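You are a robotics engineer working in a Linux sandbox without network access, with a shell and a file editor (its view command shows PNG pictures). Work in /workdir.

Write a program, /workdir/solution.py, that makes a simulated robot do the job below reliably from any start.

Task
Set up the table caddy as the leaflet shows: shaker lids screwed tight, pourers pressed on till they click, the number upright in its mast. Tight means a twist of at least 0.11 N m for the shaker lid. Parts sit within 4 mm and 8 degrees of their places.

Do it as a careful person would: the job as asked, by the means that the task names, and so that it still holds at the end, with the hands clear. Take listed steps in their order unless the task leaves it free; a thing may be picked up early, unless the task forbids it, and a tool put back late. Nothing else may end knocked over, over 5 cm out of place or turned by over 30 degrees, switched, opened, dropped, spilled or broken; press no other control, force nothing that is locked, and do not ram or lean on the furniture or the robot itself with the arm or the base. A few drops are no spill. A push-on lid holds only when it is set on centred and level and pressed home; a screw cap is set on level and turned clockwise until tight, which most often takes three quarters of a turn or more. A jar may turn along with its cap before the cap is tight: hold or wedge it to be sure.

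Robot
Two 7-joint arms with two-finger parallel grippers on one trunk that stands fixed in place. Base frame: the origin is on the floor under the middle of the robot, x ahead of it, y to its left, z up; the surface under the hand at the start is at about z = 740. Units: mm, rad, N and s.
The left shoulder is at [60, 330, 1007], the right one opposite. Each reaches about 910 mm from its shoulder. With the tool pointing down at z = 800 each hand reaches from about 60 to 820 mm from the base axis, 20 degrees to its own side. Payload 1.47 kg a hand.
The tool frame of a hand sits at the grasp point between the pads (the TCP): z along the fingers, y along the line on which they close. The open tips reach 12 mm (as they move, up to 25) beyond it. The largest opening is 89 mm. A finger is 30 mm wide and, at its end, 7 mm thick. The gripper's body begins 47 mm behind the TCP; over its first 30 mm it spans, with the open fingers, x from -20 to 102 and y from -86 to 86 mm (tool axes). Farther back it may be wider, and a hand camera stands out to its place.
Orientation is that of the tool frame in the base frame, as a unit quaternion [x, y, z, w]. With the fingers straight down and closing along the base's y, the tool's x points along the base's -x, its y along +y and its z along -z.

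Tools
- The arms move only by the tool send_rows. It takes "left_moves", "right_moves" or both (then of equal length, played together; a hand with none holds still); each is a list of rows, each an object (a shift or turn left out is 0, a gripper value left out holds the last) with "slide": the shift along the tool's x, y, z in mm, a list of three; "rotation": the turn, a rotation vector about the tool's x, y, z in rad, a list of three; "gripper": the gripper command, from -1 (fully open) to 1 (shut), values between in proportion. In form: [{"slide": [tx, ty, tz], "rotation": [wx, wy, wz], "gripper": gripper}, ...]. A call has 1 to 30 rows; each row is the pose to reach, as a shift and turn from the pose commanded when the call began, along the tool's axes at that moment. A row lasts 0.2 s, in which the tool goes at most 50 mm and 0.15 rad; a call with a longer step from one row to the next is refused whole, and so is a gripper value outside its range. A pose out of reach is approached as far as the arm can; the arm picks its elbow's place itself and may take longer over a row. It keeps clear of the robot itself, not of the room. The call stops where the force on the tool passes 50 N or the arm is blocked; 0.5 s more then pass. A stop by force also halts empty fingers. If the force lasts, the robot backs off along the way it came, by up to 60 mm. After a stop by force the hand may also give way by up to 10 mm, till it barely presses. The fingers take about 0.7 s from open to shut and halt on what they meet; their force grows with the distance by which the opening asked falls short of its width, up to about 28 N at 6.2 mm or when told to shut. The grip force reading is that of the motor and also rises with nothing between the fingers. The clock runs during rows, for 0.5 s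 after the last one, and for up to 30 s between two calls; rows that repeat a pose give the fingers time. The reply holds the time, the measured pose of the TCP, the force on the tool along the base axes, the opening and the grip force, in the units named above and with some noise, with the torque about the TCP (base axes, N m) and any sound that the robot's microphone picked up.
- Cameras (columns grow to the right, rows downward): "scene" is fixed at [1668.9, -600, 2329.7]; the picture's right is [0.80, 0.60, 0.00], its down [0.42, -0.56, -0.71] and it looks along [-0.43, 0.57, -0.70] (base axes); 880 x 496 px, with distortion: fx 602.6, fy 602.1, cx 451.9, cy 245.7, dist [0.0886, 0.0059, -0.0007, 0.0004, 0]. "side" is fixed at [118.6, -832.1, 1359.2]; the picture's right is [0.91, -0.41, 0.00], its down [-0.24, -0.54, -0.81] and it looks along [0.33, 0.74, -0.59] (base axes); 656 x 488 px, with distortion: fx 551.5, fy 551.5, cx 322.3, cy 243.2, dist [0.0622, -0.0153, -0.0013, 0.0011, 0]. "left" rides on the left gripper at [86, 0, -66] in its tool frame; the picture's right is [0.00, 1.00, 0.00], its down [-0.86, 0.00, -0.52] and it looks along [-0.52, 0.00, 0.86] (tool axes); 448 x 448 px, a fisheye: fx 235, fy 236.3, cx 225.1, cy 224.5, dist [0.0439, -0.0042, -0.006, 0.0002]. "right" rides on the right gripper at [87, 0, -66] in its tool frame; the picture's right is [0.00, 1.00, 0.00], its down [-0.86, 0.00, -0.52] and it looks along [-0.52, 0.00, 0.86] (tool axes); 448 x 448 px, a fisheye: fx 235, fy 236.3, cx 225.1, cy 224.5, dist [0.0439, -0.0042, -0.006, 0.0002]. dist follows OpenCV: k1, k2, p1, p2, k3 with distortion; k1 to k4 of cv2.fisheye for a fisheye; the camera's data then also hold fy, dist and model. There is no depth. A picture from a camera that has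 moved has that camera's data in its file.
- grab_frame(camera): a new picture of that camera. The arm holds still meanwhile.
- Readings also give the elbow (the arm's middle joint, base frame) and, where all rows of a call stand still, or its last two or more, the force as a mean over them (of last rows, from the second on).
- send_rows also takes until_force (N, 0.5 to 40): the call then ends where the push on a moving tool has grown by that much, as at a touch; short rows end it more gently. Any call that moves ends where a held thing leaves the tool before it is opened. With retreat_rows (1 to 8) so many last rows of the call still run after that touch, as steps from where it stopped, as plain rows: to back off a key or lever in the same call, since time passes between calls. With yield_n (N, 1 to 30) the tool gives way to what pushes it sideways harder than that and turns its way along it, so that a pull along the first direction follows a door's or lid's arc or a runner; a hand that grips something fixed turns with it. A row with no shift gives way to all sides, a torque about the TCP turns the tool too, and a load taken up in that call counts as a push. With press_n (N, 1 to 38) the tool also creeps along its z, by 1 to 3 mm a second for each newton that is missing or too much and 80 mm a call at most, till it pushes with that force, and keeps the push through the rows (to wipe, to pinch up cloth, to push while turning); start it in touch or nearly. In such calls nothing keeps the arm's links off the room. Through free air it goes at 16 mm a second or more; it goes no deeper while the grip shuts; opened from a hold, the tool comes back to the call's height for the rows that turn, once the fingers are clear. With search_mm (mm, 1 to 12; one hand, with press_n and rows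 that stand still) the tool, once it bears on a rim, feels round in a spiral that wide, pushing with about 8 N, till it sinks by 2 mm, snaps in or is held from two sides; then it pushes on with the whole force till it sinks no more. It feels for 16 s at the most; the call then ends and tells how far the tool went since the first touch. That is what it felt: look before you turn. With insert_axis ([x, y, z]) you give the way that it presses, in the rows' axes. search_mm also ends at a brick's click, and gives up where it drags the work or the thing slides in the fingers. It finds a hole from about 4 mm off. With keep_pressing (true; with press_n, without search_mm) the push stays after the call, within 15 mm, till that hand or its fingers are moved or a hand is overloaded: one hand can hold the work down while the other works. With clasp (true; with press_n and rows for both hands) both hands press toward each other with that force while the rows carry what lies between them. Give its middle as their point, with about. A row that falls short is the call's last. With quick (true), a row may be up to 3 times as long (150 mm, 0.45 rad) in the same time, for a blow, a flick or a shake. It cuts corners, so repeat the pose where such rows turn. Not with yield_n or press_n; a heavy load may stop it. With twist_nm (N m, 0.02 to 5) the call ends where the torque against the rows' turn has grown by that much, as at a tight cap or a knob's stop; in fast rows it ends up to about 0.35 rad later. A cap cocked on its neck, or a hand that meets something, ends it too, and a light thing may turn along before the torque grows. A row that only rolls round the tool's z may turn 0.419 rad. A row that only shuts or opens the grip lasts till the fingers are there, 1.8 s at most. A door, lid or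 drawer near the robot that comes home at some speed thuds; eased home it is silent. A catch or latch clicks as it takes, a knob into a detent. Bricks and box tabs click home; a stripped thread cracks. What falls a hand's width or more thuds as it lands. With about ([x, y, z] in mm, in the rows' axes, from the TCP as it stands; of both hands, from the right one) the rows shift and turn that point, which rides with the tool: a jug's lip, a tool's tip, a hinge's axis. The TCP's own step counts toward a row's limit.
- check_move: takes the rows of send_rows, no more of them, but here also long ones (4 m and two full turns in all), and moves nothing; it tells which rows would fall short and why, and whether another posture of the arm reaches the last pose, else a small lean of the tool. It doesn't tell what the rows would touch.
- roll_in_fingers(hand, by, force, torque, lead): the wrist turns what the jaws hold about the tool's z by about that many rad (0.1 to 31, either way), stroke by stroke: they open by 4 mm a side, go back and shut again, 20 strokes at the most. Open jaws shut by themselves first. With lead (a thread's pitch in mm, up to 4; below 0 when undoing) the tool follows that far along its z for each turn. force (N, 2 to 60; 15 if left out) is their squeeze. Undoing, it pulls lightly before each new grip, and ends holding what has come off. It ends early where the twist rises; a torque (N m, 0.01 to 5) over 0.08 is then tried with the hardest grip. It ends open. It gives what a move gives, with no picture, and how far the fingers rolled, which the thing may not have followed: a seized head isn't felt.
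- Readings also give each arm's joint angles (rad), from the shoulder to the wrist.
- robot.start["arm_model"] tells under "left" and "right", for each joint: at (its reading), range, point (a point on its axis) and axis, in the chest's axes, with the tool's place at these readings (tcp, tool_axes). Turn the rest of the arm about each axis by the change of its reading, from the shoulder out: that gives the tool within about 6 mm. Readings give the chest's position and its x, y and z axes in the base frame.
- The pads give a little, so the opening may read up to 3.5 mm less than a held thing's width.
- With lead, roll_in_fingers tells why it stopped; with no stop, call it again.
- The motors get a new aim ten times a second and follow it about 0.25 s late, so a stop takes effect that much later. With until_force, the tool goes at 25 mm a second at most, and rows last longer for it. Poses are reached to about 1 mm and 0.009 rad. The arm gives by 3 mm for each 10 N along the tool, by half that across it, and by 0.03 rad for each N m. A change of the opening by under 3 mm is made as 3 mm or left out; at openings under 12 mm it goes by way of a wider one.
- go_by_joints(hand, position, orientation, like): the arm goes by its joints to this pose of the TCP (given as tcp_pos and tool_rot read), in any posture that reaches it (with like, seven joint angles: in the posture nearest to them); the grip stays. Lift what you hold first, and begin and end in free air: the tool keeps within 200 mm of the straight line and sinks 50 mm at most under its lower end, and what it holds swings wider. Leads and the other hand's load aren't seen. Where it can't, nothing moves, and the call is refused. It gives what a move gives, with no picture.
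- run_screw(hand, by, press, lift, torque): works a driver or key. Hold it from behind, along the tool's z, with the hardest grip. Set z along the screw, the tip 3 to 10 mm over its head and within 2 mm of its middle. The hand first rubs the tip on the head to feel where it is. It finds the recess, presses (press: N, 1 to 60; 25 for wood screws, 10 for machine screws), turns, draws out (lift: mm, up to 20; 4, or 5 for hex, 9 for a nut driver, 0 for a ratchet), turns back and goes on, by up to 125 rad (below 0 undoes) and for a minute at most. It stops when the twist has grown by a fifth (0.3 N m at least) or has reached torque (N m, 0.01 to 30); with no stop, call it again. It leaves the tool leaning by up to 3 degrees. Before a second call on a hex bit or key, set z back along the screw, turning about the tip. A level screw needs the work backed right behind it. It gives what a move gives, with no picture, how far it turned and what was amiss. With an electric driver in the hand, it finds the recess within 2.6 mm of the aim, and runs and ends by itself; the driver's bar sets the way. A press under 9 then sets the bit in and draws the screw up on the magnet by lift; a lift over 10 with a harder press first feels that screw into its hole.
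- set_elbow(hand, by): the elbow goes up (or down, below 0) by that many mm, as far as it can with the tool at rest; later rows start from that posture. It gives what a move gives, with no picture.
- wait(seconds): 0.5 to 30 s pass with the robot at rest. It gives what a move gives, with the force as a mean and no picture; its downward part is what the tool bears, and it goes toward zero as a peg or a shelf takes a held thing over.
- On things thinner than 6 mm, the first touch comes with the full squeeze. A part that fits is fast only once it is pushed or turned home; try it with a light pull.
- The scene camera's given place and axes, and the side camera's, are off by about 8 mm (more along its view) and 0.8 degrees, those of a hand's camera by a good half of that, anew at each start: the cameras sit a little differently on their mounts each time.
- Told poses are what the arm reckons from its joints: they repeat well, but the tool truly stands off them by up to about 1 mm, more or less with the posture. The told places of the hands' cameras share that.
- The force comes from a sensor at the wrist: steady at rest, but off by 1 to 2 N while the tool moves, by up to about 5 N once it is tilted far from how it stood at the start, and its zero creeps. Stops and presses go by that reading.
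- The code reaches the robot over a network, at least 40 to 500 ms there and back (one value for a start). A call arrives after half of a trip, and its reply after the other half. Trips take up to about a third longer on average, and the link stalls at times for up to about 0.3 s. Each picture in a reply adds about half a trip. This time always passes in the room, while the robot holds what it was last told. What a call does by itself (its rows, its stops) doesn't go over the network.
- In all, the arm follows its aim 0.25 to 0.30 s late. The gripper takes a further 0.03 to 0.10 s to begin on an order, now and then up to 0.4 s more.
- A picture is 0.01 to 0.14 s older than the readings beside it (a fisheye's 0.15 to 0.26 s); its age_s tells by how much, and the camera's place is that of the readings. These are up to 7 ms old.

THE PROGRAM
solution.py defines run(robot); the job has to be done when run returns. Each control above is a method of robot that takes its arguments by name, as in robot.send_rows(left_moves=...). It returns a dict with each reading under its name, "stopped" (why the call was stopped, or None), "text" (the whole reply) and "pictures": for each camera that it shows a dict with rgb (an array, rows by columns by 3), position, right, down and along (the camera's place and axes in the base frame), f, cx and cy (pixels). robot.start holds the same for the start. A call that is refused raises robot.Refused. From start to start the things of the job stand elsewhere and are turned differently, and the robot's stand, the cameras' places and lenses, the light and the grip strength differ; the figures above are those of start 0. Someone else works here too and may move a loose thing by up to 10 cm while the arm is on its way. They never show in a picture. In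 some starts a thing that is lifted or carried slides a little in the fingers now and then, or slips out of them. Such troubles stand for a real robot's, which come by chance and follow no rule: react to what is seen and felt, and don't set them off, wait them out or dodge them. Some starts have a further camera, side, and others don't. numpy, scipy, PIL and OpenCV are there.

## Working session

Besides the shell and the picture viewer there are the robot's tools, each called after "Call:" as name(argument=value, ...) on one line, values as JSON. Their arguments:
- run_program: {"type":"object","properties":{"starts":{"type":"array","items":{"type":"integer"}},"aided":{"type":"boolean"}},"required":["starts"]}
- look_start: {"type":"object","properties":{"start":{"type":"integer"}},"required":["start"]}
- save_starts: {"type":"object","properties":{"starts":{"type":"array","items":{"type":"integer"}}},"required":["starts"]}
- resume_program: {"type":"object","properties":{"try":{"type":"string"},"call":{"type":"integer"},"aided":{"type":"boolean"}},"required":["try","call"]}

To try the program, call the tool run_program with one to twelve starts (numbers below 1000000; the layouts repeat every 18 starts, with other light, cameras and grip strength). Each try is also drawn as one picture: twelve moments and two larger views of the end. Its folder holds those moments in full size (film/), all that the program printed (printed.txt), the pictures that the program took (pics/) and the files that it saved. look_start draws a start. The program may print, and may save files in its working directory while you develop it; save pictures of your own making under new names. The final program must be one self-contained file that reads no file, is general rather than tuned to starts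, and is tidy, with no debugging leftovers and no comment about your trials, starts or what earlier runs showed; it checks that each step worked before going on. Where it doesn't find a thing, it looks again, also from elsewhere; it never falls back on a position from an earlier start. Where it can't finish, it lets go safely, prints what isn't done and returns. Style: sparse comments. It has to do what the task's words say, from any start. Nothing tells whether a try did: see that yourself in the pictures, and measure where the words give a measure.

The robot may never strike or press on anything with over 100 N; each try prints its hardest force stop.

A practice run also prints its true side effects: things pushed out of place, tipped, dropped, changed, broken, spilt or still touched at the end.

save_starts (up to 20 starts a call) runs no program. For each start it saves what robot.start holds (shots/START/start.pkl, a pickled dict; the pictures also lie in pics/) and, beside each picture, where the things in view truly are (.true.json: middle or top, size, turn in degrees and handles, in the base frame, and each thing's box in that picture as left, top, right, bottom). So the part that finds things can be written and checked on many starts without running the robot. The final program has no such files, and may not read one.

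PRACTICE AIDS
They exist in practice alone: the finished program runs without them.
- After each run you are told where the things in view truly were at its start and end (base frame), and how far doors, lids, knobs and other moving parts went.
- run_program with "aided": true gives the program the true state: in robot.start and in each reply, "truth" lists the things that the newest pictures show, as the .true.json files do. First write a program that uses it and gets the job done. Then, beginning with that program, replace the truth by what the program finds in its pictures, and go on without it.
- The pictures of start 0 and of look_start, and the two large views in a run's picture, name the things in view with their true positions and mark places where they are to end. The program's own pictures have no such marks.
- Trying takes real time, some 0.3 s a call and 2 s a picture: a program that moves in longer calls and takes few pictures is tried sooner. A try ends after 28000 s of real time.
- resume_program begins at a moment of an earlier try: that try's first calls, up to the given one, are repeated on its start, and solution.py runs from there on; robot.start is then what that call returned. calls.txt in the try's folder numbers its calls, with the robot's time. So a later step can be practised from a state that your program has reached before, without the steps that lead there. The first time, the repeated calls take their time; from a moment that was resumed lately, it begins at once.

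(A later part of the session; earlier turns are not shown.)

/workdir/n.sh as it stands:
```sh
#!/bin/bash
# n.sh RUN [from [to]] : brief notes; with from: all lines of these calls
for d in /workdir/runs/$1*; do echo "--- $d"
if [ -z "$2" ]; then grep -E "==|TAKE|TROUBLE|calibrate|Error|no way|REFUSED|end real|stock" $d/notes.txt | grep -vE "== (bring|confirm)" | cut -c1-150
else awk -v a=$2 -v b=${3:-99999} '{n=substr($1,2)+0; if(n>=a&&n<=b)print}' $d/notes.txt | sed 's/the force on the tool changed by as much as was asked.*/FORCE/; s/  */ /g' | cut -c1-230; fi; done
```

```bash
cd /workdir; ./n.sh 032_start1 484 515; ./n.sh 032_start1 556 583
```

```text
--- /workdir/runs/032_start1
[484 784s] > r 16 [650.9 39. 921.7] 150.0 -41.9 F [-0.4, 0.3, 0.9] Tz -0.04 w 29.6 j67 [1.204, -1.333] 
[485 786s] > r 10 {'until_force': 12} [651. 38.6 884.9] 150.0 -41.9 F [-0.1, 0.4, 0.9] Tz -0.08 w 29.6 j67 [1.161, -1.278] 
[486 786s] look 56
[486 786s] HELD 179 pourer v 56 0.78 0.84 0.39 0.37 0.38 0.38 d [ 0. 0. -0.1] err [ 0.3 -0.6 0.3] tilt 0.3/0
[486 786s] fit 190 caddy v 56 (12, 12, 0, 0, 0, 4) score 0.76 seen 0.24 d [ 0.5 -0.1 0. ] err [ 1.1 -0.2 0. ] tilt 0.0/0
[486 786s] fit 191 oil v 56 (5, 5, 0, 0, 0, 0) score 0.62 seen 0.91 d [1.1 0.1 0. ] err [ 1.6 -0.4 0.5] tilt 0.0/0
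[486 786s] fit 192 oil v 56 (1.5, 1.5, 2, 0, 0, 0) score 0.64 seen 0.92 d [-0.7 0.3 0.6] err [ 0.9 -0. 1.1] tilt 0.0/0
[487 788s] > r 3 [653.2 39.1 884.9] 149.9 -41.7 F [-0.3, 0.6, 0.8] Tz -0.08 w 29.6 j67 [1.169, -1.295] 
[488 791s] > r 16 {'until_force': 4} [653.6 39.4 856.2] 150.0 -41.6 F [-0.5, 0.5, 1.6] Tz -0.07 w 29.6 j67 [1.138, -1.255] FORCE
[489 791s] look 57
[489 791s] fit 193 caddy v 57 (12, 12, 0, 0, 0, 4) score 0.69 seen 0.19 d [-0.1 -0.1 0. ] err [ 0.9 -0.4 0. ] tilt 0.0/0
[489 791s] == confirm right 
[490 793s] > r 3 [653.7 39.3 856.2] 149.9 -41.7 F [-0.2, 0.5, 1.2] Tz -0.09 w 29.6 j67 [1.138, -1.255] 
[491 794s] > r 1 {'g': 0.01} [653.7 39.3 856.2] 149.9 -41.7 F [0.0, 0.5, 1.1] Tz -0.07 w 43.5 j67 [1.138, -1.255] 
[492 795s] > r 6 [653.7 39. 906.4] 150.0 -41.6 F [-0.4, 0.8, 1.3] Tz -0.09 w 43.5 j67 [1.189, -1.33] 
[493 795s] look 58
[493 795s] fit 194 caddy v 58 (6, 6, 0, 0, 0, 4) score 0.78 seen 0.29 d [0.1 0.2 0. ] err [ 1.1 -0.2 0. ] tilt 0.0/0
[493 795s] fit 195 pourer v 58 (4, 4, 0, 0, 0, 0) score 0.62 seen 1.00 d [ 2.1 -1.2 0. ] err [ 2.7 -1.5 -1. ] tilt 0.0/0
[493 795s] == press_home pourer
[494 796s] > r 1 {'g': -0.13} [653.7 39. 906.4] 150.0 -41.6 F [-0.4, 0.7, 1.2] Tz -0.08 w 49.6 j67 [1.189, -1.33] 
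[496 798s] > r 4 [653.4 39.1 943.6] 150.0 -41.6 F [-0.1, 0.6, 1.1] Tz -0.09 w 49.6 j67 [1.234, -1.389] 
[497 802s] > r 19 [672.4 36.4 957.3] 39.9 15.7 F [0.2, 0.5, 1.1] Tz -0.06 w 49.6 j67 [1.021, -0.017] 
[498 804s] > r 7 {'until_force': 12} [672.2 36.7 934.4] 39.9 15.7 F [-0.1, 0.7, 1.4] Tz -0.07 w 49.6 j67 [0.965, -0.01] 
[499 804s] look 59
[499 804s] fit 196 caddy v 59 (12, 12, 0, 0, 0, 4) score 0.69 seen 0.30 d [-0.3 0.5 0. ] err [0.8 0.3 0. ] tilt 0.0/0
[499 804s] fit 197 pourer v 59 (5, 5, 0, 0, 0, 12) score 0.63 seen 1.00 d [-0.8 -0.9 0. ] err [-0.8 -0.6 -1. ] tilt 0.0/0
[500 806s] > r 1 {'g': 0.71} [672.1 36.8 934.4] 40.0 16.0 F [-0.1, 0.6, 1.0] Tz -0.07 w 12.8 j67 [0.958, -0.01] 
[501 811s] > r 22 {'until_force': 4} [671.1 36.3 895.4] 40.0 16.0 F [-0.2, 0.5, 0.9] Tz -0.05 w 12.8 j67 [0.864, 0.002] 
[502 812s] > r 7 {'until_force': 4} [671.5 36.9 891.4] 40.0 15.9 F [-0.5, 0.3, 1.6] Tz -0.06 w 12.8 j67 [0.859, 0.003] FORCE
[503 814s] > r 3 [671.9 37.3 891.3] 39.9 16.1 F [-0.9, 0.1, 4.3] Tz -0.05 w 12.5 j67 [0.853, 0.003] 
[504 815s] > r 3 [671.8 37.2 891.2] 39.9 16.2 F [-1.3, -0.1, 6.4] Tz -0.05 w 12.5 j67 [0.848, 0.003] 
[505 816s] > r 3 [671.9 37.4 891.1] 39.9 16.4 F [-1.5, -0.1, 8.4] Tz -0.07 w 12.5 j67 [0.846, 0.005] 
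[506 817s] > r 3 [672. 37.4 891. ] 39.9 16.5 F [-1.8, -0.5, 11.4] Tz -0.08 w 12.5 j67 [0.84, 0.005] 
[507 818s] > r 3 [672.2 37.6 891. ] 39.9 16.7 F [-2.3, -0.7, 13.7] Tz -0.08 w 12.5 j67 [0.838, 0.005] 
[508 819s] > r 3 [672. 37.6 890.9] 39.9 16.8 F [-2.6, -0.8, 17.0] Tz -0.08 w 12.8 j67 [0.833, 0.007] 
[509 821s] > r 3 [671.6 37.1 890.7] 39.9 16.9 F [-2.0, -0.7, 18.9] Tz -0.08 w 12.8 j67 [0.826, 0.007] 
[510 822s] > r 3 [671.5 37.1 890.7] 39.9 17.0 F [-2.3, -0.8, 20.9] Tz -0.09 w 12.8 j67 [0.82, 0.009] 
[511 823s] > r 3 [671.5 37.3 890.6] 39.9 17.3 F [-2.3, -1.0, 23.2] Tz -0.07 w 13.3 j67 [0.813, 0.009] 
[512 824s] > r 3 [671.7 37.4 890.6] 39.9 17.5 F [-2.7, -1.0, 25.4] Tz -0.08 w 13.3 j67 [0.812, 0.01] 
[513 825s] > r 3 [671.5 37.3 890.5] 39.9 17.5 F [-2.9, -0.5, 28.4] Tz -0.09 w 13.3 j67 [0.805, 0.01] 
[514 826s] > r 3 [671.4 36.9 889.6] 39.9 17.6 F [-2.0, -0.7, 29.1] Tz -0.06 w 13.3 j67 [0.798, 0.01] {'heard': 'snap'}
[515 828s] > r 6 [671.2 37.3 934.4] 40.0 17.9 F [-0.5, 0.7, 0.9] Tz -0.09 w 12.8 j67 [0.89, -0.012] 
[515 828s] == press_pourer vinegar
[515 828s] == stopovers pourer 
--- /workdir/runs/032_start1
[556 883s] > r 3 [ 663.5 -118.9 886. ] -90.3 -42.2 F [0.0, 0.6, 0.9] Tz -0.04 w 29.6 j67 [0.901, 1.379] 
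[557 887s] > r 16 {'until_force': 4} [ 663.9 -119.3 857.1] -90.3 -42.2 F [0.0, 0.7, 1.2] Tz -0.07 w 29.6 j67 [0.855, 1.34] FORCE
[558 887s] look 67
[558 887s] fit 230 caddy v 67 (12, 12, 0, 0, 0, 4) score 0.71 seen 0.32 d [ 0.2 -0.1 0. ] err [-0.4 -0. 0. ] tilt 0.0/0
[558 887s] == confirm right 
[559 888s] > r 3 [ 663.8 -119.3 857.2] -90.3 -42.2 F [-0.2, 0.6, 1.1] Tz -0.07 w 29.6 j67 [0.855, 1.34] 
[560 889s] > r 1 {'g': 0.01} [ 663.8 -119.2 857.1] -90.3 -42.2 F [-0.3, 0.8, 0.8] Tz -0.06 w 43.5 j67 [0.855, 1.34] 
[561 891s] > r 6 [ 663.9 -119. 906.7] -90.3 -42.2 F [0.0, 0.6, 0.8] Tz -0.04 w 43.5 j67 [0.939, 1.4] 
[562 891s] look 68
[562 891s] fit 231 caddy v 68 (6, 6, 0, 0, 0, 4) score 0.73 seen 0.33 d [-0.1 0. 0. ] err [-0.5 0. 0. ] tilt 0.0/0
[562 891s] fit 232 pourer v 68 (4, 4, 0, 0, 0, 0) score 0.48 seen 1.00 d [-0.7 2.2 0. ] err [-0.6 2.9 -1. ] tilt 0.0/0
[562 891s] == press_home pourer
[563 892s] > r 1 {'g': -0.13} [ 663.8 -118.9 906.7] -90.3 -42.2 F [-0.2, 0.7, 0.8] Tz -0.06 w 49.6 j67 [0.939, 1.4] 
[565 894s] > r 4 [ 663.3 -119.3 946.5] -90.3 -42.2 F [0.0, 0.5, 0.7] Tz -0.02 w 49.6 j67 [1.012, 1.447] 
[566 896s] > r 8 [ 663.9 -104. 942.9] -79.9 0.1 F [-0.3, 0.7, 1.0] Tz -0.04 w 49.6 j67 [1.297, 1.836] 
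[567 898s] > r 5 {'until_force': 12} [ 664. -104. 931.1] -79.9 0.0 F [-0.6, 0.4, 0.8] Tz -0.04 w 49.6 j67 [1.267, 1.838] 
[568 898s] look 69
[568 898s] fit 233 caddy v 69 (12, 12, 0, 0, 0, 4) score 0.73 seen 0.42 d [0.5 0.1 0. ] err [-0. 0.1 0. ] tilt 0.0/0
[568 898s] fit 234 pourer v 69 (5, 5, 0, 0, 0, 12) score 0.61 seen 1.00 d [-0.9 0.6 0. ] err [-0.3 1.4 -1. ] tilt 0.0/0
[569 899s] > r 1 {'g': 0.71} [ 664. -103.9 931.2] -79.9 0.0 F [-0.4, 0.7, 0.8] Tz -0.04 w 12.8 j67 [1.267, 1.838] 
[570 904s] > r 22 {'until_force': 4} [ 663.6 -103.3 892.3] -79.9 0.0 F [-0.1, 0.3, 0.5] Tz -0.04 w 12.8 j67 [1.169, 1.843] 
[571 906s] > r 7 {'until_force': 4} [ 664.1 -102.9 888.4] -80.0 0.0 F [-0.4, 0.9, 1.7] Tz -0.02 w 12.8 j67 [1.162, 1.843] FORCE
[572 907s] > r 3 [ 664.1 -102.9 888.2] -80.0 0.0 F [-0.7, 0.4, 4.5] Tz -0.03 w 12.8 j67 [1.157, 1.843] 
[573 908s] > r 3 [ 664.2 -103. 888.1] -79.9 -0.0 F [-0.7, 0.6, 6.8] Tz -0.03 w 12.8 j67 [1.152, 1.843] 
[574 909s] > r 3 [ 664.4 -102.6 888. ] -80.0 0.0 F [-0.6, 0.2, 9.2] Tz -0.04 w 12.8 j67 [1.15, 1.845] 
[575 910s] > r 3 [ 664.8 -103. 887.7] -80.0 -0.0 F [-1.7, 0.2, 12.9] Tz -0.04 w 12.8 j67 [1.147, 1.843] 
[576 911s] > r 3 [ 664.8 -102.9 887.7] -80.0 -0.0 F [-2.1, -0.4, 15.2] Tz -0.04 w 12.8 j67 [1.145, 1.845] 
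[577 912s] > r 3 [ 664.9 -102.7 887.6] -80.0 0.1 F [-2.6, -0.6, 18.4] Tz -0.04 w 13.3 j67 [1.14, 1.845] 
[578 914s] > r 3 [ 665. -102.7 887.5] -80.0 -0.2 F [-3.3, -0.8, 21.1] Tz -0.04 w 13.3 j67 [1.136, 1.845] 
[579 915s] > r 3 [ 664.9 -102.7 887.4] -80.0 -0.2 F [-3.2, -0.5, 23.3] Tz -0.05 w 13.3 j67 [1.131, 1.845] 
[580 916s] > r 3 [ 664.8 -102.7 887.2] -80.0 -0.0 F [-3.8, -0.7, 26.4] Tz -0.06 w 13.6 j67 [1.124, 1.845] 
[581 917s] > r 3 [ 664.1 -102.2 887. ] -80.0 -0.1 F [-2.7, -0.2, 28.0] Tz -0.04 w 13.6 j67 [1.112, 1.847] 
[582 919s] > r 3 [ 663.9 -102.5 886.6] -80.1 -0.0 F [-3.9, -0.9, 31.4] Tz -0.03 w 9.9 j67 [1.114, 1.85] {'heard': 'snap'}
[583 920s] > r 6 [ 663.3 -103. 917.7] -80.0 -0.2 F [-0.2, 0.4, 0.8] Tz -0.05 w 13.3 j67 [1.241, 1.834] the held thing left the tool; the commanded pose is now the 
[583 920s] TROUBLE Trouble the right hand was stopped: stopped in row 3 (right hand): the held thing left the tool; the commanded pose is now the measured one
[583 920s] == clear
```

```bash
cd /workdir; ./n.sh 032_start3 627 770
```

```text
--- /workdir/runs/032_start3
[627 1156s] > l 6 [462.5 20.5 931.4] 50.2 -0.3 F [0.6, 0.5, -0.4] Tz 0.02 w 12.8 j67 [1.213, 1.066] 
[627 1156s] == seat_mast mast
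[629 1157s] > l 3 [462.3 20.8 955.4] 50.2 -0.3 F [0.4, 0.1, -0.3] Tz 0.01 w 12.8 j67 [1.264, 1.084] 
[630 1162s] > l 19 [ 309.7 450.9 1049.8] 50.2 -0.1 F [0.1, 0.3, -0.4] Tz 0.02 w 12.8 j67 [1.466, 0.201] 
[631 1162s] TAKE mast right cost 0.0 yaw 90 lean 0 set 88
[632 1164s] > r 1 {'g': 0.19} [ 309.9 -449.9 1049. ] -50.1 -0.1 F [0.1, 0.1, 0.8] Tz 0.0 w 35.5 j67 [1.44, 0.499] 
[634 1169s] > r 21 [ 502.9 -220.3 958.1] 90.2 0.3 F [-0.1, -0.3, 0.1] Tz 0.0 w 35.5 j67 [1.068, -1.333] 
[635 1172s] > r 8 {'until_force': 12} [ 503.1 -220.3 927.9] 90.2 0.2 F [0.2, 0.0, 0.0] Tz 0.0 w 35.5 j67 [0.983, -1.335] 
[636 1172s] look 96
[636 1172s] fit 245 holder v 96 (12, 12, 0, 0, 0, 4) score 0.65 seen 0.93 d [-0.1 -0.4 0. ] err [-2. -1. 0.] tilt 0.0/0
[636 1172s] fit 246 mast v 96 (4, 4, 0, 0, 0, 6) score 0.61 seen 0.93 d [ 0.6 -0.4 0. ] err [-1.3 -1.5 0.5] tilt 0.0/0
[637 1174s] > r 3 [ 503.5 -221.7 916.2] 90.2 0.2 F [-0.1, 0.3, 0.4] Tz -0.01 w 35.5 j67 [0.949, -1.339] 
[638 1176s] > r 9 {'until_force': 8} [ 503.1 -221.6 882.5] 90.2 0.2 F [0.2, -0.2, 0.8] Tz -0.01 w 35.5 j67 [0.853, -1.344] 
[639 1176s] look 97
[639 1176s] fit 247 mast v 97 (5, 5, 0, 0, 0, 6) score 0.60 seen 0.82 d [ 0.3 -4.8 0. ] err [-1. -6.2 0.5] tilt 0.0/0
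[640 1178s] > r 1 {'g': 1} [ 503.1 -221.6 882.6] 90.2 0.2 F [0.0, -0.3, 0.8] Tz -0.01 w 12.0 j67 [0.855, -1.344] 
[641 1180s] > r 5 [ 503. -221.4 910.8] 90.2 0.3 F [0.0, 0.0, 0.5] Tz 0.0 w 12.0 j67 [0.934, -1.339] 
[641 1180s] == bring right 
[643 1182s] > r 3 [ 503.2 -220.9 935. ] 90.2 0.3 F [0.1, -0.3, -0.2] Tz -0.01 w 12.0 j67 [1.004, -1.335] 
[644 1185s] > r 13 [461.3 -41.5 944.9] 88.5 0.2 F [0.2, -0.4, 0.1] Tz 0.0 w 12.0 j67 [1.056, -0.909] 
[645 1187s] > r 7 {'until_force': 12} [461.1 -41.4 921.1] 88.5 0.2 F [0.0, -0.2, 0.0] Tz -0.01 w 12.0 j67 [0.991, -0.904] 
[646 1187s] look 98
[646 1187s] HELD 249 mast v 98 0.63 0.63 0.63 0.63 0.55 0.53 d [ 3.4 -0.2 -1.1] err [-1. -2.6 -1.1] tilt 0.2/0
[646 1187s] fit 260 caddy v 98 (12, 12, 0, 0, 0, 4) score 0.69 seen 0.32 d [-0.9 -1. 0. ] err [-1.7 -0.6 0. ] tilt 0.0/0
[646 1187s] fit 261 caddy v 98 (5, 5, 0, 0, 0, 4) score 0.69 seen 0.32 d [-0. -0. 0.] err [-1.7 -0.6 0. ] tilt 0.0/0
[646 1187s] fit 262 caddy v 98 (1.5, 1.5, 2, 0.5, 0.5, 0.5) score 0.69 seen 0.33 d [ 0.1 0.1 -0.3] err [-1.6 -0.6 -0.3] tilt 0.4/0
[647 1190s] > r 3 [459.6 -46. 922.1] 88.5 0.2 F [-0.1, -0.1, 0.1] Tz -0.01 w 12.0 j67 [0.99, -0.913] 
[648 1192s] > r 18 {'until_force': 4} [460.5 -45.6 909.6] 88.5 0.2 F [0.0, -0.2, 0.9] Tz 0.0 w 12.0 j67 [0.958, -0.909] FORCE
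[649 1198s] > r 3 {'press_n': 6, 'search_mm': 4} [461.9 -47.8 885.5] 88.5 -0.1 F [0.1, -0.3, 0.6] Tz -0.01 w 12.0 j67 [0.909, -0.911] it sank and bears again, or is held from two sides; the com {'the right tool went since the firs
[650 1198s] look 99
[650 1198s] fit 263 caddy v 99 (12, 12, 0, 0, 0, 4) score 0.71 seen 0.29 d [ 0.2 -0.2 0. ] err [-1.5 -0.8 0. ] tilt 0.0/0
[650 1198s] == confirm right 
[651 1200s] > r 3 [461.3 -47.7 885.6] 88.5 -0.1 F [-0.9, -0.1, 1.0] Tz 0.01 w 12.0 j67 [0.901, -0.906] 
[652 1202s] > r 1 {'g': 0.41} [461.8 -47.6 885.8] 88.5 0.2 F [0.1, -0.1, 0.5] Tz 0.0 w 26.4 j67 [0.888, -0.908] 
[653 1204s] > r 6 [461.9 -47.6 931. ] 88.5 0.2 F [0.0, -0.4, 0.4] Tz -0.01 w 26.4 j67 [1.012, -0.918] 
[654 1204s] look 100
[654 1204s] fit 264 caddy v 100 (6, 6, 0, 0, 0, 4) score 0.72 seen 0.36 d [-0.2 0. 0. ] err [-1.7 -0.8 0. ] tilt 0.0/0
[654 1204s] fit 265 mast v 100 (4, 4, 0, 0, 0, 4) score 0.53 seen 0.91 d [ 1.1 -1. 0. ] err [-0.6 -2.8 0.5] tilt 0.0/0
[654 1204s] == slot_card card
[655 1204s] TAKE card right cost 0.5 yaw 90 lean 0 set 448
[656 1206s] > r 1 {'g': 0.37} [461.9 -47.6 930.8] 88.5 0.2 F [0.0, -0.5, 0.4] Tz -0.01 w 26.4 j67 [1.012, -0.918] 
[658 1207s] > r 3 [461.8 -47.6 959.1] 88.5 0.2 F [0.0, -0.2, 0.2] Tz -0.01 w 26.4 j67 [1.089, -0.922] 
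[659 1210s] > r 12 [ 502.6 -306. 876.7] 89.5 -0.0 F [-0.2, -0.1, 0.8] Tz -0.01 w 26.4 j67 [0.829, -1.513] 
[660 1213s] > r 8 {'until_force': 12} [ 502.7 -305.7 850.6] 89.6 0.0 F [0.2, -0.4, 0.7] Tz 0.0 w 26.4 j67 [0.752, -1.517] 
[661 1213s] look 101
[661 1213s] fit 266 holder v 101 (12, 12, 0, 0, 0, 4) score 0.70 seen 0.86 d [ 0.7 -0.4 0. ] err [-1.3 -1.5 0. ] tilt 0.0/0
[661 1213s] fit 267 card v 101 (4, 4, 0, 0, 0, 6) score 0.70 seen 0.90 d [ 0.2 -0.2 0. ] err [-1.1 -1.7 0. ] tilt 0.0/0
[662 1215s] > r 3 [ 502.9 -306.5 838.3] 90.0 0.0 F [-0.3, -0.3, 0.5] Tz -0.01 w 26.4 j67 [0.717, -1.531] 
[663 1217s] > r 9 {'until_force': 8} [ 503.5 -306.4 805.7] 90.1 0.0 F [0.3, -0.3, 0.7] Tz -0.01 w 26.4 j67 [0.623, -1.538] 
[664 1217s] look 102
[664 1217s] fit 268 card v 102 (5, 5, 0, 0, 0, 6) score 0.79 seen 0.86 d [ 0. -1.9 0. ] err [-1.1 -3.6 0. ] tilt 0.0/0
[665 1219s] > r 1 {'g': 1} [ 503.5 -306.4 805.9] 90.1 0.0 F [0.1, -0.3, 0.5] Tz -0.01 w 2.9 j67 [0.623, -1.538] 
[666 1221s] > r 5 [ 503.3 -306.3 833.7] 90.1 0.0 F [-0.5, -0.5, 0.2] Tz -0.01 w 2.9 j67 [0.703, -1.531] 
[666 1221s] == bring right 
[668 1223s] > r 5 [ 503. -306.6 897.1] 90.1 0.0 F [0.0, 0.0, 0.5] Tz 0.0 w 2.9 j67 [0.888, -1.518] 
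[669 1227s] > r 13 [459.1 -45.8 992.6] 88.3 0.2 F [-0.2, -0.2, 0.2] Tz -0.01 w 2.9 j67 [1.185, -0.915] 
[670 1229s] > r 7 {'until_force': 12} [459.4 -45.6 969.3] 88.3 0.1 F [-0.3, -0.2, 0.4] Tz -0.01 w 2.9 j67 [1.121, -0.913] 
[671 1229s] look 103
[671 1229s] HELD 270 card v 103 0.87 0.85 0.87 0.87 0.76 0.86 d [ 3.3 -0.1 1.7] err [-0.6 -0.5 2.1] tilt 0.3/0
[671 1229s] fit 281 caddy v 103 (12, 12, 0, 0, 0, 4) score 0.71 seen 0.41 d [-0.1 0.2 0. ] err [-1.8 -0.6 0. ] tilt 0.0/0
[671 1229s] fit 282 mast v 103 (5, 5, 0, 0, 0, 6) score 0.41 seen 0.76 d [0.9 5.5 0. ] err [-0.9 4. 0.5] tilt 0.0/0
[671 1229s] fit 283 mast v 103 (1.5, 1.5, 2, 0, 0, 0) score 0.41 seen 0.76 d [-0. -0.4 -1.4] err [-0.9 3.6 -0.9] tilt 0.0/0
[672 1231s] > r 3 [460.1 -43.6 966. ] 88.3 0.2 F [-0.4, -0.2, 0.1] Tz -0.01 w 2.9 j67 [1.112, -0.909] 
[672 1231s] == enter_slot right 
[673 1233s] > r 4 [460.5 -46.2 965.6] 88.3 9.9 F [0.2, -0.2, 0.1] Tz 0.0 w 2.9 j67 [0.977, -1.072] 
[674 1235s] > r 6 [459.9 -46.8 955.6] 88.3 9.7 F [-0.2, -0.1, 0.4] Tz -0.01 w 2.9 j67 [0.949, -1.075] 
[675 1239s] > r 15 {'until_force': 2} [459.8 -45.8 945.8] 88.3 9.7 F [-0.1, -0.5, 0.1] Tz -0.01 w 2.9 j67 [0.922, -1.077] 
[676 1241s] > r 16 {'until_force': 4} [460.5 -50.2 947.3] 88.2 6.9 F [0.0, 0.0, 0.9] Tz 0.0 w 2.9 j67 [0.963, -1.028] FORCE
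[677 1242s] > r 5 [460.5 -50.1 969.1] 88.2 6.9 F [-0.1, -0.2, 0.6] Tz -0.01 w 2.9 j67 [1.025, -1.025] 
[677 1242s] == bring right 
[679 1244s] > r 3 [460.7 -49.9 993.2] 88.2 6.9 F [-0.3, -0.1, 0.3] Tz -0.01 w 2.9 j67 [1.091, -1.021] 
[680 1246s] > r 3 [460. -42.8 992.9] 88.5 0.2 F [-0.2, -0.3, 0.4] Tz 0.0 w 2.9 j67 [1.183, -0.915] 
[681 1248s] > r 8 {'until_force': 12} [460.1 -42.8 966.8] 88.5 0.2 F [0.1, -0.4, 0.4] Tz -0.01 w 2.9 j67 [1.11, -0.911] 
[682 1248s] look 104
[682 1248s] HELD 285 card v 104 0.85 0.79 0.78 0.77 0.64 0.69 d [5.5 0.1 7.6] err [-0.7 4.9 9.2] tilt 0.2/0
[682 1248s] fit 296 caddy v 104 (12, 12, 0, 0, 0, 4) score 0.71 seen 0.39 d [0.1 0.1 0. ] err [-1.8 -0.4 0. ] tilt 0.0/0
[682 1248s] fit 297 mast v 104 (5, 5, 0, 0, 0, 6) score 0.39 seen 0.74 d [0.2 1. 0. ] err [-0.7 5.2 0.5] tilt 0.0/0
[682 1248s] fit 298 mast v 104 (1.5, 1.5, 2, 0, 0, 0) score 0.40 seen 0.75 d [-0.1 -0.5 -1.5] err [-0.7 4.7 -1. ] tilt 0.0/0
[684 1251s] > r 3 [460.3 -42.9 983.6] 88.5 0.3 F [-0.2, -0.3, 0.5] Tz -0.01 w 2.9 j67 [1.155, -0.913] 
[685 1252s] > r 3 [460.7 -47.5 983.4] 87.6 0.2 F [-0.2, -0.2, 0.5] Tz -0.01 w 2.9 j67 [1.155, -0.906] 
[686 1254s] > r 7 {'until_force': 12} [460.1 -47.5 959.3] 87.6 0.2 F [-0.6, 0.1, 0.2] Tz -0.01 w 2.9 j67 [1.087, -0.902] 
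[687 1254s] look 105
[687 1254s] HELD 300 card v 105 0.85 0.86 0.85 0.75 0.68 0.56 d [-5.8 -0.2 -7.6] err [-0.7 -0.6 1.1] tilt 0.2/0
[687 1254s] fit 311 caddy v 105 (12, 12, 0, 0, 0, 4) score 0.72 seen 0.38 d [ 0.1 -0.2 0. ] err [-1.6 -0.6 0. ] tilt 0.0/0
[687 1254s] fit 312 mast v 105 (5, 5, 0, 0, 0, 6) score 0.48 seen 0.77 d [-0.1 -0.8 0. ] err [-0.7 4.2 0.5] tilt 0.0/0
[687 1254s] fit 313 mast v 105 (1.5, 1.5, 2, 0, 0, 0) score 0.51 seen 0.77 d [-0. -0.6 -1.9] err [-0.7 3.6 -1.4] tilt 0.0/0
[688 1256s] > r 3 [459.8 -43.5 965.2] 88.1 0.2 F [-0.2, 0.0, 0.2] Tz -0.01 w 2.9 j67 [1.105, -0.904] 
[688 1256s] == enter_slot right 
[689 1258s] > r 4 [460.3 -45.7 964.9] 88.1 9.9 F [-0.2, -0.3, 0.3] Tz -0.01 w 2.9 j67 [0.972, -1.068] 
[690 1260s] > r 6 [460.2 -45.7 954.8] 88.1 9.9 F [0.2, -0.1, 0.7] Tz 0.01 w 2.9 j67 [0.946, -1.07] 
[691 1264s] > r 14 {'until_force': 2} [460.5 -45.6 945.6] 88.1 9.9 F [0.1, -0.2, 0.9] Tz 0.0 w 2.9 j67 [0.918, -1.073] 
[692 1266s] > r 16 {'until_force': 4} [460.4 -46.9 947.5] 88.4 7.7 F [-0.3, 0.4, 2.2] Tz -0.01 w 2.9 j67 [0.951, -1.038] FORCE
[693 1267s] > r 5 [459.7 -47. 967. ] 88.4 7.1 F [-0.3, -0.3, 0.5] Tz -0.01 w 2.9 j67 [1.016, -1.025] 
[693 1267s] == bring right 
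[695 1269s] > r 3 [459. -46.5 989.1] 88.4 6.3 F [-0.1, -0.4, 0.1] Tz -0.02 w 2.9 j67 [1.089, -1.009] 
[696 1270s] > r 3 [459.8 -42.2 988.7] 88.2 -0.6 F [-0.4, -0.3, 0.4] Tz -0.01 w 2.9 j67 [1.187, -0.895] 
[697 1273s] > r 7 {'until_force': 12} [459.8 -42.5 964.6] 88.2 -0.9 F [-0.4, 0.0, 0.5] Tz 0.0 w 2.9 j67 [1.126, -0.888] 
[698 1273s] look 106
[698 1273s] HELD 315 card v 106 0.88 0.86 0.83 0.84 0.62 0.82 d [ 0.5 -0.1 1.2] err [-1. -0.6 2.5] tilt 0.9/1
[698 1273s] fit 326 caddy v 106 (12, 12, 0, 0, 0, 4) score 0.69 seen 0.39 d [-0.1 0.1 0. ] err [-1.7 -0.5 0. ] tilt 0.0/0
[698 1273s] fit 327 mast v 106 (5, 5, 0, 0, 0, 6) score 0.38 seen 0.78 d [0.3 5.8 0. ] err [-0.4 10.1 0.5] tilt 0.0/0
[698 1273s] fit 328 mast v 106 (1.5, 1.5, 2, 0, 0, 0) score 0.42 seen 0.77 d [-0.1 -3.3 1. ] err [-0.5 6.7 1.5] tilt 0.0/0
[699 1275s] > r 3 [460.2 -40.5 966.8] 88.2 0.1 F [-0.5, -0.7, 0.4] Tz 0.0 w 2.9 j67 [1.115, -0.899] 
[699 1275s] == enter_slot right 
[700 1277s] > r 4 [460.7 -43.5 966.1] 88.3 10.3 F [-0.3, -0.3, 0.5] Tz 0.0 w 2.9 j67 [0.974, -1.072] 
[701 1278s] > r 5 [460.6 -43.9 957.5] 88.3 10.3 F [-0.5, -0.1, 0.2] Tz -0.01 w 2.9 j67 [0.949, -1.075] 
[702 1282s] > r 16 {'until_force': 2} [460.1 -43. 947.2] 88.3 10.3 F [-0.4, -0.2, 0.4] Tz -0.01 w 2.9 j67 [0.922, -1.077] 
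[703 1285s] > r 16 {'until_force': 4} [460. -45.9 948.2] 88.3 4.6 F [-0.4, 0.3, 2.6] Tz 0.0 w 2.9 j67 [0.99, -0.977] FORCE
[704 1287s] > r 5 [459.5 -47.5 967.6] 88.2 3.8 F [-0.4, -0.4, 0.3] Tz -0.01 w 2.9 j67 [1.066, -0.969] 
[704 1287s] == bring right 
[706 1289s] > r 3 [458.8 -48.4 988.8] 88.2 3.1 F [-0.2, -0.1, 0.2] Tz -0.01 w 2.9 j67 [1.134, -0.96] 
[707 1290s] > r 3 [460.3 -38. 988.3] 87.9 -0.7 F [-0.5, -0.3, 0.5] Tz 0.01 w 2.9 j67 [1.194, -0.883] 
[708 1292s] > r 7 {'until_force': 12} [459.8 -38.6 963.1] 88.0 -0.8 F [-0.1, -0.3, 0.4] Tz 0.0 w 2.9 j67 [1.124, -0.88] 
[709 1292s] look 107
[709 1292s] HELD 330 card v 107 0.88 0.90 0.70 0.64 0.62 0.64 d [ 5.4 0.1 11.9] err [ 0.1 4.7 15. ] tilt 0.9/1
[709 1292s] fit 341 caddy v 107 (12, 12, 0, 0, 0, 4) score 0.70 seen 0.39 d [0. 0. 0.] err [-1.7 -0.4 0. ] tilt 0.0/0
[709 1292s] fit 342 mast v 107 (5, 5, 0, 0, 0, 6) score 0.41 seen 0.67 d [-0.2 -3.8 0. ] err [-0.5 7.2 0.5] tilt 0.0/0
[709 1292s] fit 343 mast v 107 (1.5, 1.5, 2, 0, 0, 0) score 0.44 seen 0.68 d [-0. 1.1 -1.9] err [-0.5 8.3 -1.4] tilt 0.0/0
[711 1295s] > r 3 [460. -38.3 978.5] 88.1 -0.6 F [0.0, -0.2, 0.3] Tz 0.0 w 2.9 j67 [1.161, -0.881] 
[712 1296s] > r 3 [460. -46.2 977.6] 88.1 0.1 F [-0.1, 0.2, 0.5] Tz 0.0 w 2.9 j67 [1.143, -0.908] 
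[713 1299s] > r 7 {'until_force': 12} [460.4 -45.9 953.8] 88.1 0.2 F [-0.2, -0.1, 0.3] Tz 0.0 w 2.9 j67 [1.077, -0.902] 
[714 1299s] look 108
[714 1299s] HELD 345 card v 108 0.89 0.90 0.81 0.81 0.67 0.63 d [0.6 0.1 2.2] err [-0.3 5.3 17. ] tilt 0.2/0
[714 1299s] fit 356 caddy v 108 (12, 12, 0, 0, 0, 4) score 0.70 seen 0.38 d [-0.2 -0.2 0. ] err [-1.9 -0.7 0. ] tilt 0.0/0
[714 1299s] fit 357 mast v 108 (5, 5, 0, 0, 0, 6) score 0.42 seen 0.75 d [-0.2 -0.6 0. ] err [-0.9 6.4 0.5] tilt 0.0/0
[714 1299s] fit 358 mast v 108 (1.5, 1.5, 2, 0, 0, 0) score 0.44 seen 0.74 d [-0. -0.9 -3. ] err [-0.9 5.5 -2.5] tilt 0.0/0
[715 1301s] > r 3 [459.8 -48.6 949.9] 88.5 0.3 F [-0.3, 0.4, 2.3] Tz 0.0 w 2.9 j67 [1.061, -0.918] 
[715 1301s] == enter_slot right 
[716 1302s] > r 4 [459.9 -48.6 946.7] 88.5 9.9 F [-0.3, -0.3, 0.3] Tz -0.01 w 2.9 j67 [0.925, -1.086] 
[717 1304s] > r 5 [461.4 -46.3 943.9] 88.7 10.7 F [0.0, 1.0, 7.7] Tz 0.0 w 2.9 j67 [0.901, -1.098] 
[718 1306s] > r 22 {'until_force': 2} [461.1 -45.9 943.4] 88.7 11.2 F [0.3, -0.3, 1.1] Tz 0.0 w 2.9 j67 [0.897, -1.108] FORCE
[719 1308s] > r 3 [459.1 -48.7 947.5] 88.6 9.2 F [0.1, 0.0, -0.1] Tz 0.01 w 2.9 j67 [0.942, -1.077] 
[720 1310s] > r 6 [461. -47. 944.3] 88.7 10.1 F [-1.0, 1.5, 7.9] Tz -0.01 w 2.9 j67 [0.916, -1.089] 
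[721 1312s] > r 22 {'until_force': 2} [461.2 -46.7 944.6] 88.6 9.6 F [-0.3, -0.1, 1.6] Tz -0.01 w 2.9 j67 [0.93, -1.08] FORCE
[722 1313s] > r 3 [460.7 -49.5 946.6] 88.6 9.9 F [-0.3, -0.2, 0.1] Tz -0.01 w 2.9 j67 [0.923, -1.091] 
[723 1315s] > r 5 [461.6 -47.5 943.5] 88.7 10.6 F [-0.3, 1.1, 7.6] Tz -0.01 w 2.9 j67 [0.899, -1.103] 
[724 1317s] > r 22 {'until_force': 2} [461.6 -47.9 943.7] 88.9 10.7 F [-0.2, -0.1, 1.1] Tz 0.0 w 2.9 j67 [0.911, -1.107] FORCE
[725 1318s] > r 3 [458.3 -48.9 947.5] 88.0 9.7 F [0.0, 0.0, -0.1] Tz 0.0 w 2.9 j67 [0.932, -1.072] 
[726 1320s] > r 6 [460. -46.7 943.7] 88.0 10.5 F [0.1, 1.2, 7.9] Tz 0.0 w 2.9 j67 [0.904, -1.084] 
[727 1322s] > r 22 {'until_force': 2} [460.1 -45.9 943.9] 88.1 10.2 F [-0.3, 0.1, 1.7] Tz -0.01 w 2.9 j67 [0.916, -1.079] FORCE
[728 1324s] > r 3 [460.9 -49. 947. ] 88.0 9.8 F [-0.6, 0.1, 0.3] Tz -0.01 w 2.9 j67 [0.923, -1.077] 
[729 1326s] > r 5 [462.6 -47.9 943.9] 88.0 10.7 F [0.1, 1.5, 8.1] Tz 0.0 w 2.9 j67 [0.897, -1.091] 
[730 1327s] > r 22 {'until_force': 2} [462.6 -47.8 944.1] 88.0 10.5 F [-0.3, 0.1, 1.3] Tz 0.0 w 2.9 j67 [0.909, -1.087] FORCE
[731 1329s] > r 5 [462.2 -48.6 966.3] 88.0 10.5 F [0.0, -0.1, 0.4] Tz 0.0 w 2.9 j67 [0.969, -1.082] 
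[731 1329s] TROUBLE Trouble the card does not go into the slot
[731 1329s] == clear
[731 1329s] == slot_card card
[732 1329s] look 109
[732 1329s] HELD 360 card v 109 0.89 0.90 0.89 0.90 0.89 0.83 d [-0.5 -0. -5.3] err [-0.4 1.2 12.6] tilt 10.5/11
[732 1329s] == bring right 
[734 1331s] > r 3 [462.2 -49.6 978.6] 88.0 10.5 F [-0.6, -0.5, 0.5] Tz -0.02 w 2.9 j67 [1.004, -1.08] 
[735 1333s] > r 4 [459.9 -46.6 980.8] 87.9 -0.1 F [0.0, 0.0, 0.4] Tz 0.0 w 2.9 j67 [1.152, -0.902] 
[736 1335s] > r 7 {'until_force': 12} [459.6 -46.9 957.4] 88.1 -0.1 F [-0.3, -0.3, 0.1] Tz 0.0 w 2.9 j67 [1.087, -0.899] 
[737 1335s] look 110
[737 1335s] HELD 372 card v 110 0.84 0.87 0.88 0.78 0.76 0.62 d [-2. -0.1 5.1] err [-1.1 1.7 16.4] tilt 0.1/0
[737 1335s] fit 383 caddy v 110 (12, 12, 0, 0, 0, 4) score 0.71 seen 0.38 d [ 0.1 -0.1 0. ] err [-1.7 -0.8 0. ] tilt 0.0/0
[737 1335s] fit 384 mast v 110 (5, 5, 0, 0, 0, 6) score 0.42 seen 0.75 d [-0.1 -0.7 0. ] err [-0.8 5.7 0.5] tilt 0.0/0
[737 1335s] fit 385 mast v 110 (1.5, 1.5, 2, 0, 0, 0) score 0.44 seen 0.75 d [-0. -0.6 -2.1] err [-0.9 5.1 -1.6] tilt 0.0/0
[738 1338s] > r 3 [459.3 -46.2 949.8] 88.5 -0.1 F [-0.4, 0.0, 0.5] Tz 0.01 w 2.9 j67 [1.066, -0.904] 
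[738 1338s] == enter_slot right 
[739 1339s] > r 4 [461.9 -47.8 955.5] 88.2 9.7 F [-0.5, -3.2, 11.0] Tz -0.01 w 2.9 j67 [0.942, -1.07] 
[740 1342s] > r 8 [462.7 -47.6 950.7] 88.2 9.5 F [-0.3, -3.4, 14.9] Tz 0.0 w 2.9 j67 [0.925, -1.068] 
[741 1343s] > r 22 {'until_force': 2} [462.3 -48.4 949.4] 88.3 9.7 F [-0.2, -0.4, 1.4] Tz 0.0 w 2.9 j67 [0.939, -1.073] FORCE
[742 1345s] > r 3 [458.5 -45.1 949.5] 88.2 9.6 F [-0.5, 0.0, 0.0] Tz -0.02 w 2.9 j67 [0.934, -1.066] 
[743 1347s] > r 6 [461.5 -45.6 948.8] 88.2 9.2 F [-0.8, -1.9, 13.6] Tz -0.02 w 2.9 j67 [0.927, -1.056] 
[744 1349s] > r 22 {'until_force': 2} [461.2 -45.8 948.9] 88.2 9.1 F [-0.6, -0.4, 1.2] Tz -0.01 w 2.9 j67 [0.935, -1.058] FORCE
[745 1350s] > r 3 [460.6 -45.1 949.5] 88.2 10.2 F [-0.5, -0.6, 1.7] Tz -0.01 w 2.9 j67 [0.929, -1.075] 
[746 1352s] > r 6 [463.1 -45.5 948.8] 88.1 9.7 F [-1.0, -2.2, 14.2] Tz -0.02 w 2.9 j67 [0.922, -1.066] 
[747 1354s] > r 22 {'until_force': 2} [463.7 -44.8 949.1] 88.2 9.8 F [-0.6, 0.0, 1.1] Tz -0.01 w 2.9 j67 [0.939, -1.07] FORCE
[748 1356s] > r 3 [458.1 -45.3 949.1] 88.6 10.1 F [0.0, -0.1, 0.3] Tz 0.01 w 2.9 j67 [0.925, -1.08] 
[749 1358s] > r 6 [460.8 -45.4 948.7] 88.6 9.7 F [-0.3, -2.0, 13.2] Tz 0.0 w 2.9 j67 [0.918, -1.07] 
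[750 1360s] > r 22 {'until_force': 2} [460.4 -45.6 948.9] 88.6 9.8 F [-0.1, 0.1, 1.3] Tz 0.0 w 2.9 j67 [0.927, -1.077] FORCE
[751 1361s] > r 3 [461.3 -45.1 949.2] 88.6 10.2 F [-0.4, -0.3, 1.3] Tz -0.01 w 2.9 j67 [0.93, -1.084] 
[752 1363s] > r 6 [463.9 -45.6 948.8] 88.6 9.8 F [-0.9, -2.2, 13.9] Tz -0.02 w 2.9 j67 [0.923, -1.075] 
[753 1365s] > r 22 {'until_force': 2} [463.9 -45.4 949. ] 88.5 9.8 F [0.0, -0.3, 1.1] Tz 0.0 w 2.9 j67 [0.939, -1.079] FORCE
[754 1367s] > r 5 [464.6 -45.6 971.1] 88.5 9.9 F [-0.1, 0.1, 0.4] Tz 0.0 w 2.9 j67 [0.998, -1.075] 
[754 1367s] == bring right 
[756 1369s] > r 4 [459.9 -44.8 975.7] 88.5 -0.1 F [-0.1, -0.2, 0.7] Tz 0.0 w 2.9 j67 [1.138, -0.908] 
[757 1371s] > r 7 {'until_force': 12} [460. -45. 951.8] 88.5 0.0 F [-0.3, -0.1, 1.3] Tz 0.01 w 2.9 j67 [1.07, -0.902] 
[758 1371s] look 111
[758 1371s] HELD 387 card v 111 0.70 0.82 0.71 0.82 0.63 0.77 d [ -5. 0.2 -13.7] err [-0.9 1.8 1.8] tilt 7.8/7
[758 1371s] fit 398 caddy v 111 (12, 12, 0, 0, 0, 4) score 0.71 seen 0.38 d [-0.2 -0. 0. ] err [-1.9 -0.8 0. ] tilt 0.0/0
[758 1371s] fit 399 mast v 111 (5, 5, 0, 0, 0, 6) score 0.40 seen 0.78 d [-0.6 4.8 0. ] err [-0.6 9.4 0.5] tilt 0.0/0
[758 1371s] fit 400 mast v 111 (1.5, 1.5, 2, 0, 0, 0) score 0.40 seen 0.78 d [-0. 0.3 -1.1] err [-0.6 9.7 -0.6] tilt 0.0/0
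[760 1374s] > r 4 [460. -44.7 987.3] 88.5 -0.1 F [-0.3, -0.2, 0.3] Tz -0.01 w 2.9 j67 [1.169, -0.909] 
[761 1376s] > r 4 [459.5 -43.4 989.4] 88.1 7.7 F [-0.1, 0.0, 0.1] Tz 0.0 w 2.9 j67 [1.068, -1.016] 
[762 1378s] > r 7 {'until_force': 12} [459.6 -43.1 965.2] 88.1 7.5 F [-0.4, -0.1, 0.3] Tz 0.0 w 2.9 j67 [1.002, -1.019] 
[763 1378s] look 112
[763 1378s] HELD 402 card v 112 0.87 0.87 0.60 0.66 0.66 0.77 d [-2.3 -0.1 1.3] err [-1.2 -0.1 2.1] tilt 0.2/1
[763 1378s] fit 413 caddy v 112 (12, 12, 0, 0, 0, 4) score 0.70 seen 0.36 d [-0. 0.5 0. ] err [-2. -0.2 0. ] tilt 0.0/0
[763 1378s] fit 414 mast v 112 (5, 5, 0, 0, 0, 6) score 0.26 seen 0.77 d [0.5 7.5 0. ] err [-1.2 17.6 0.5] tilt 0.0/0
[763 1378s] TROUBLE Lost the mast is not where it was
[763 1378s] == clear
[763 1378s] == slot_card card
[764 1378s] look 113
[764 1378s] HELD 416 card v 113 0.87 0.88 0.86 0.87 0.59 0.58 d [ 1. -0. 3.2] err [-1.1 0.9 5.3] tilt 0.2/1
[764 1378s] == bring right 
[766 1381s] > r 3 [459.6 -43.2 984.9] 88.1 7.5 F [-0.1, -0.2, 0.3] Tz 0.0 w 2.9 j67 [1.056, -1.016] 
[767 1382s] > r 3 [459.4 -41.1 984.8] 88.1 7.5 F [-0.7, -0.4, 0.4] Tz -0.01 w 2.9 j67 [1.056, -1.011] 
[768 1384s] > r 7 {'until_force': 12} [459.4 -41.1 960.7] 88.1 7.5 F [-0.4, 0.1, 0.1] Tz -0.01 w 2.9 j67 [0.988, -1.014] 
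[769 1384s] look 114
[769 1384s] HELD 428 card v 114 0.89 0.89 0.69 0.63 0.69 0.57 d [1.6 0. 4.5] err [-1.3 1.5 10.3] tilt 0.2/1
[769 1384s] fit 439 caddy v 114 (12, 12, 0, 0, 0, 4) score 0.69 seen 0.34 d [-0.2 -0.3 0. ] err [-2.1 -0.6 0. ] tilt 0.0/0
[769 1384s] fit 440 mast v 114 (5, 5, 0, 0, 0, 6) score 0.29 seen 0.74 d [0.3 5.7 0. ] err [-1.5 15.4 0.5] tilt 0.0/0
[769 1384s] TROUBLE Lost the mast is not where it was
[769 1384s] == clear
[769 1384s] == slot_card card
[770 1384s] look 115
[770 1384s] HELD 442 card v 115 0.89 0.88 0.67 0.53 0.67 0.46 d [-0.1 -0. -0.4] err [-1.3 1.3 9.9] tilt 0.2/1
[770 1384s] == bring right 
```

```bash
cd /workdir/dev; cat f.py | head -50; python3 f.py 032_start3 200 3 3 247r 268r 270r 282r 249r 265r
```

```text
from h import *
def rdir(r): return sorted(glob.glob(f'/workdir/runs/{r}*'))[0]
def load_run(r):
    d=rdir(r); L=pickle.load(open(d+'/log.pkl','rb')); F=pickle.load(open(d+'/fits.pkl','rb')); return L,F
def rview(L,i):
    e=L[i]; v=mkview(e,{e['cam']:e['mount']}); v.white=e['white']; v.index=i; return v
def scene_of(f):
    sc=Scene(); sc.things=[Thing(*t) for t in f['things']]; t=Thing(f['name'],f['kind'],*f['start']); sc.things.append(t); return sc,t
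def showfit(L,f,size=200,zoom=2,raw=False,pos=None,fr=None):
    v=rview(L,f['view']); pos=f['position'] if pos is None else pos; fr=f['frame'] if fr is None else fr
    e=placed(SHAPES[f['kind']]((v.eye-pos)@fr),pos,fr); sc,t=scene_of(f); ok=~sc.hidden(t)(e[:,0],v)&v.colours(e[:,0])[1]
    return crop(v,e[:,0].mean(0),size,zoom,[] if raw else [(e[ok,0],(255,0,255)),(e[~ok,0],(0,160,255))])
if __name__=='__main__':
    r,size,zoom,cols,*idx=sys.argv[1:]; L,F=load_run(r); ims=[]
    for i in idx:
        raw=i.endswith('r'); k=int(i.rstrip('r')); ims.append(label(showfit(L,F[k],int(size),int(zoom),raw),f"{k} {F[k]['name']} {F[k]['score']:.2f}"))
    mont(ims,int(cols))
```

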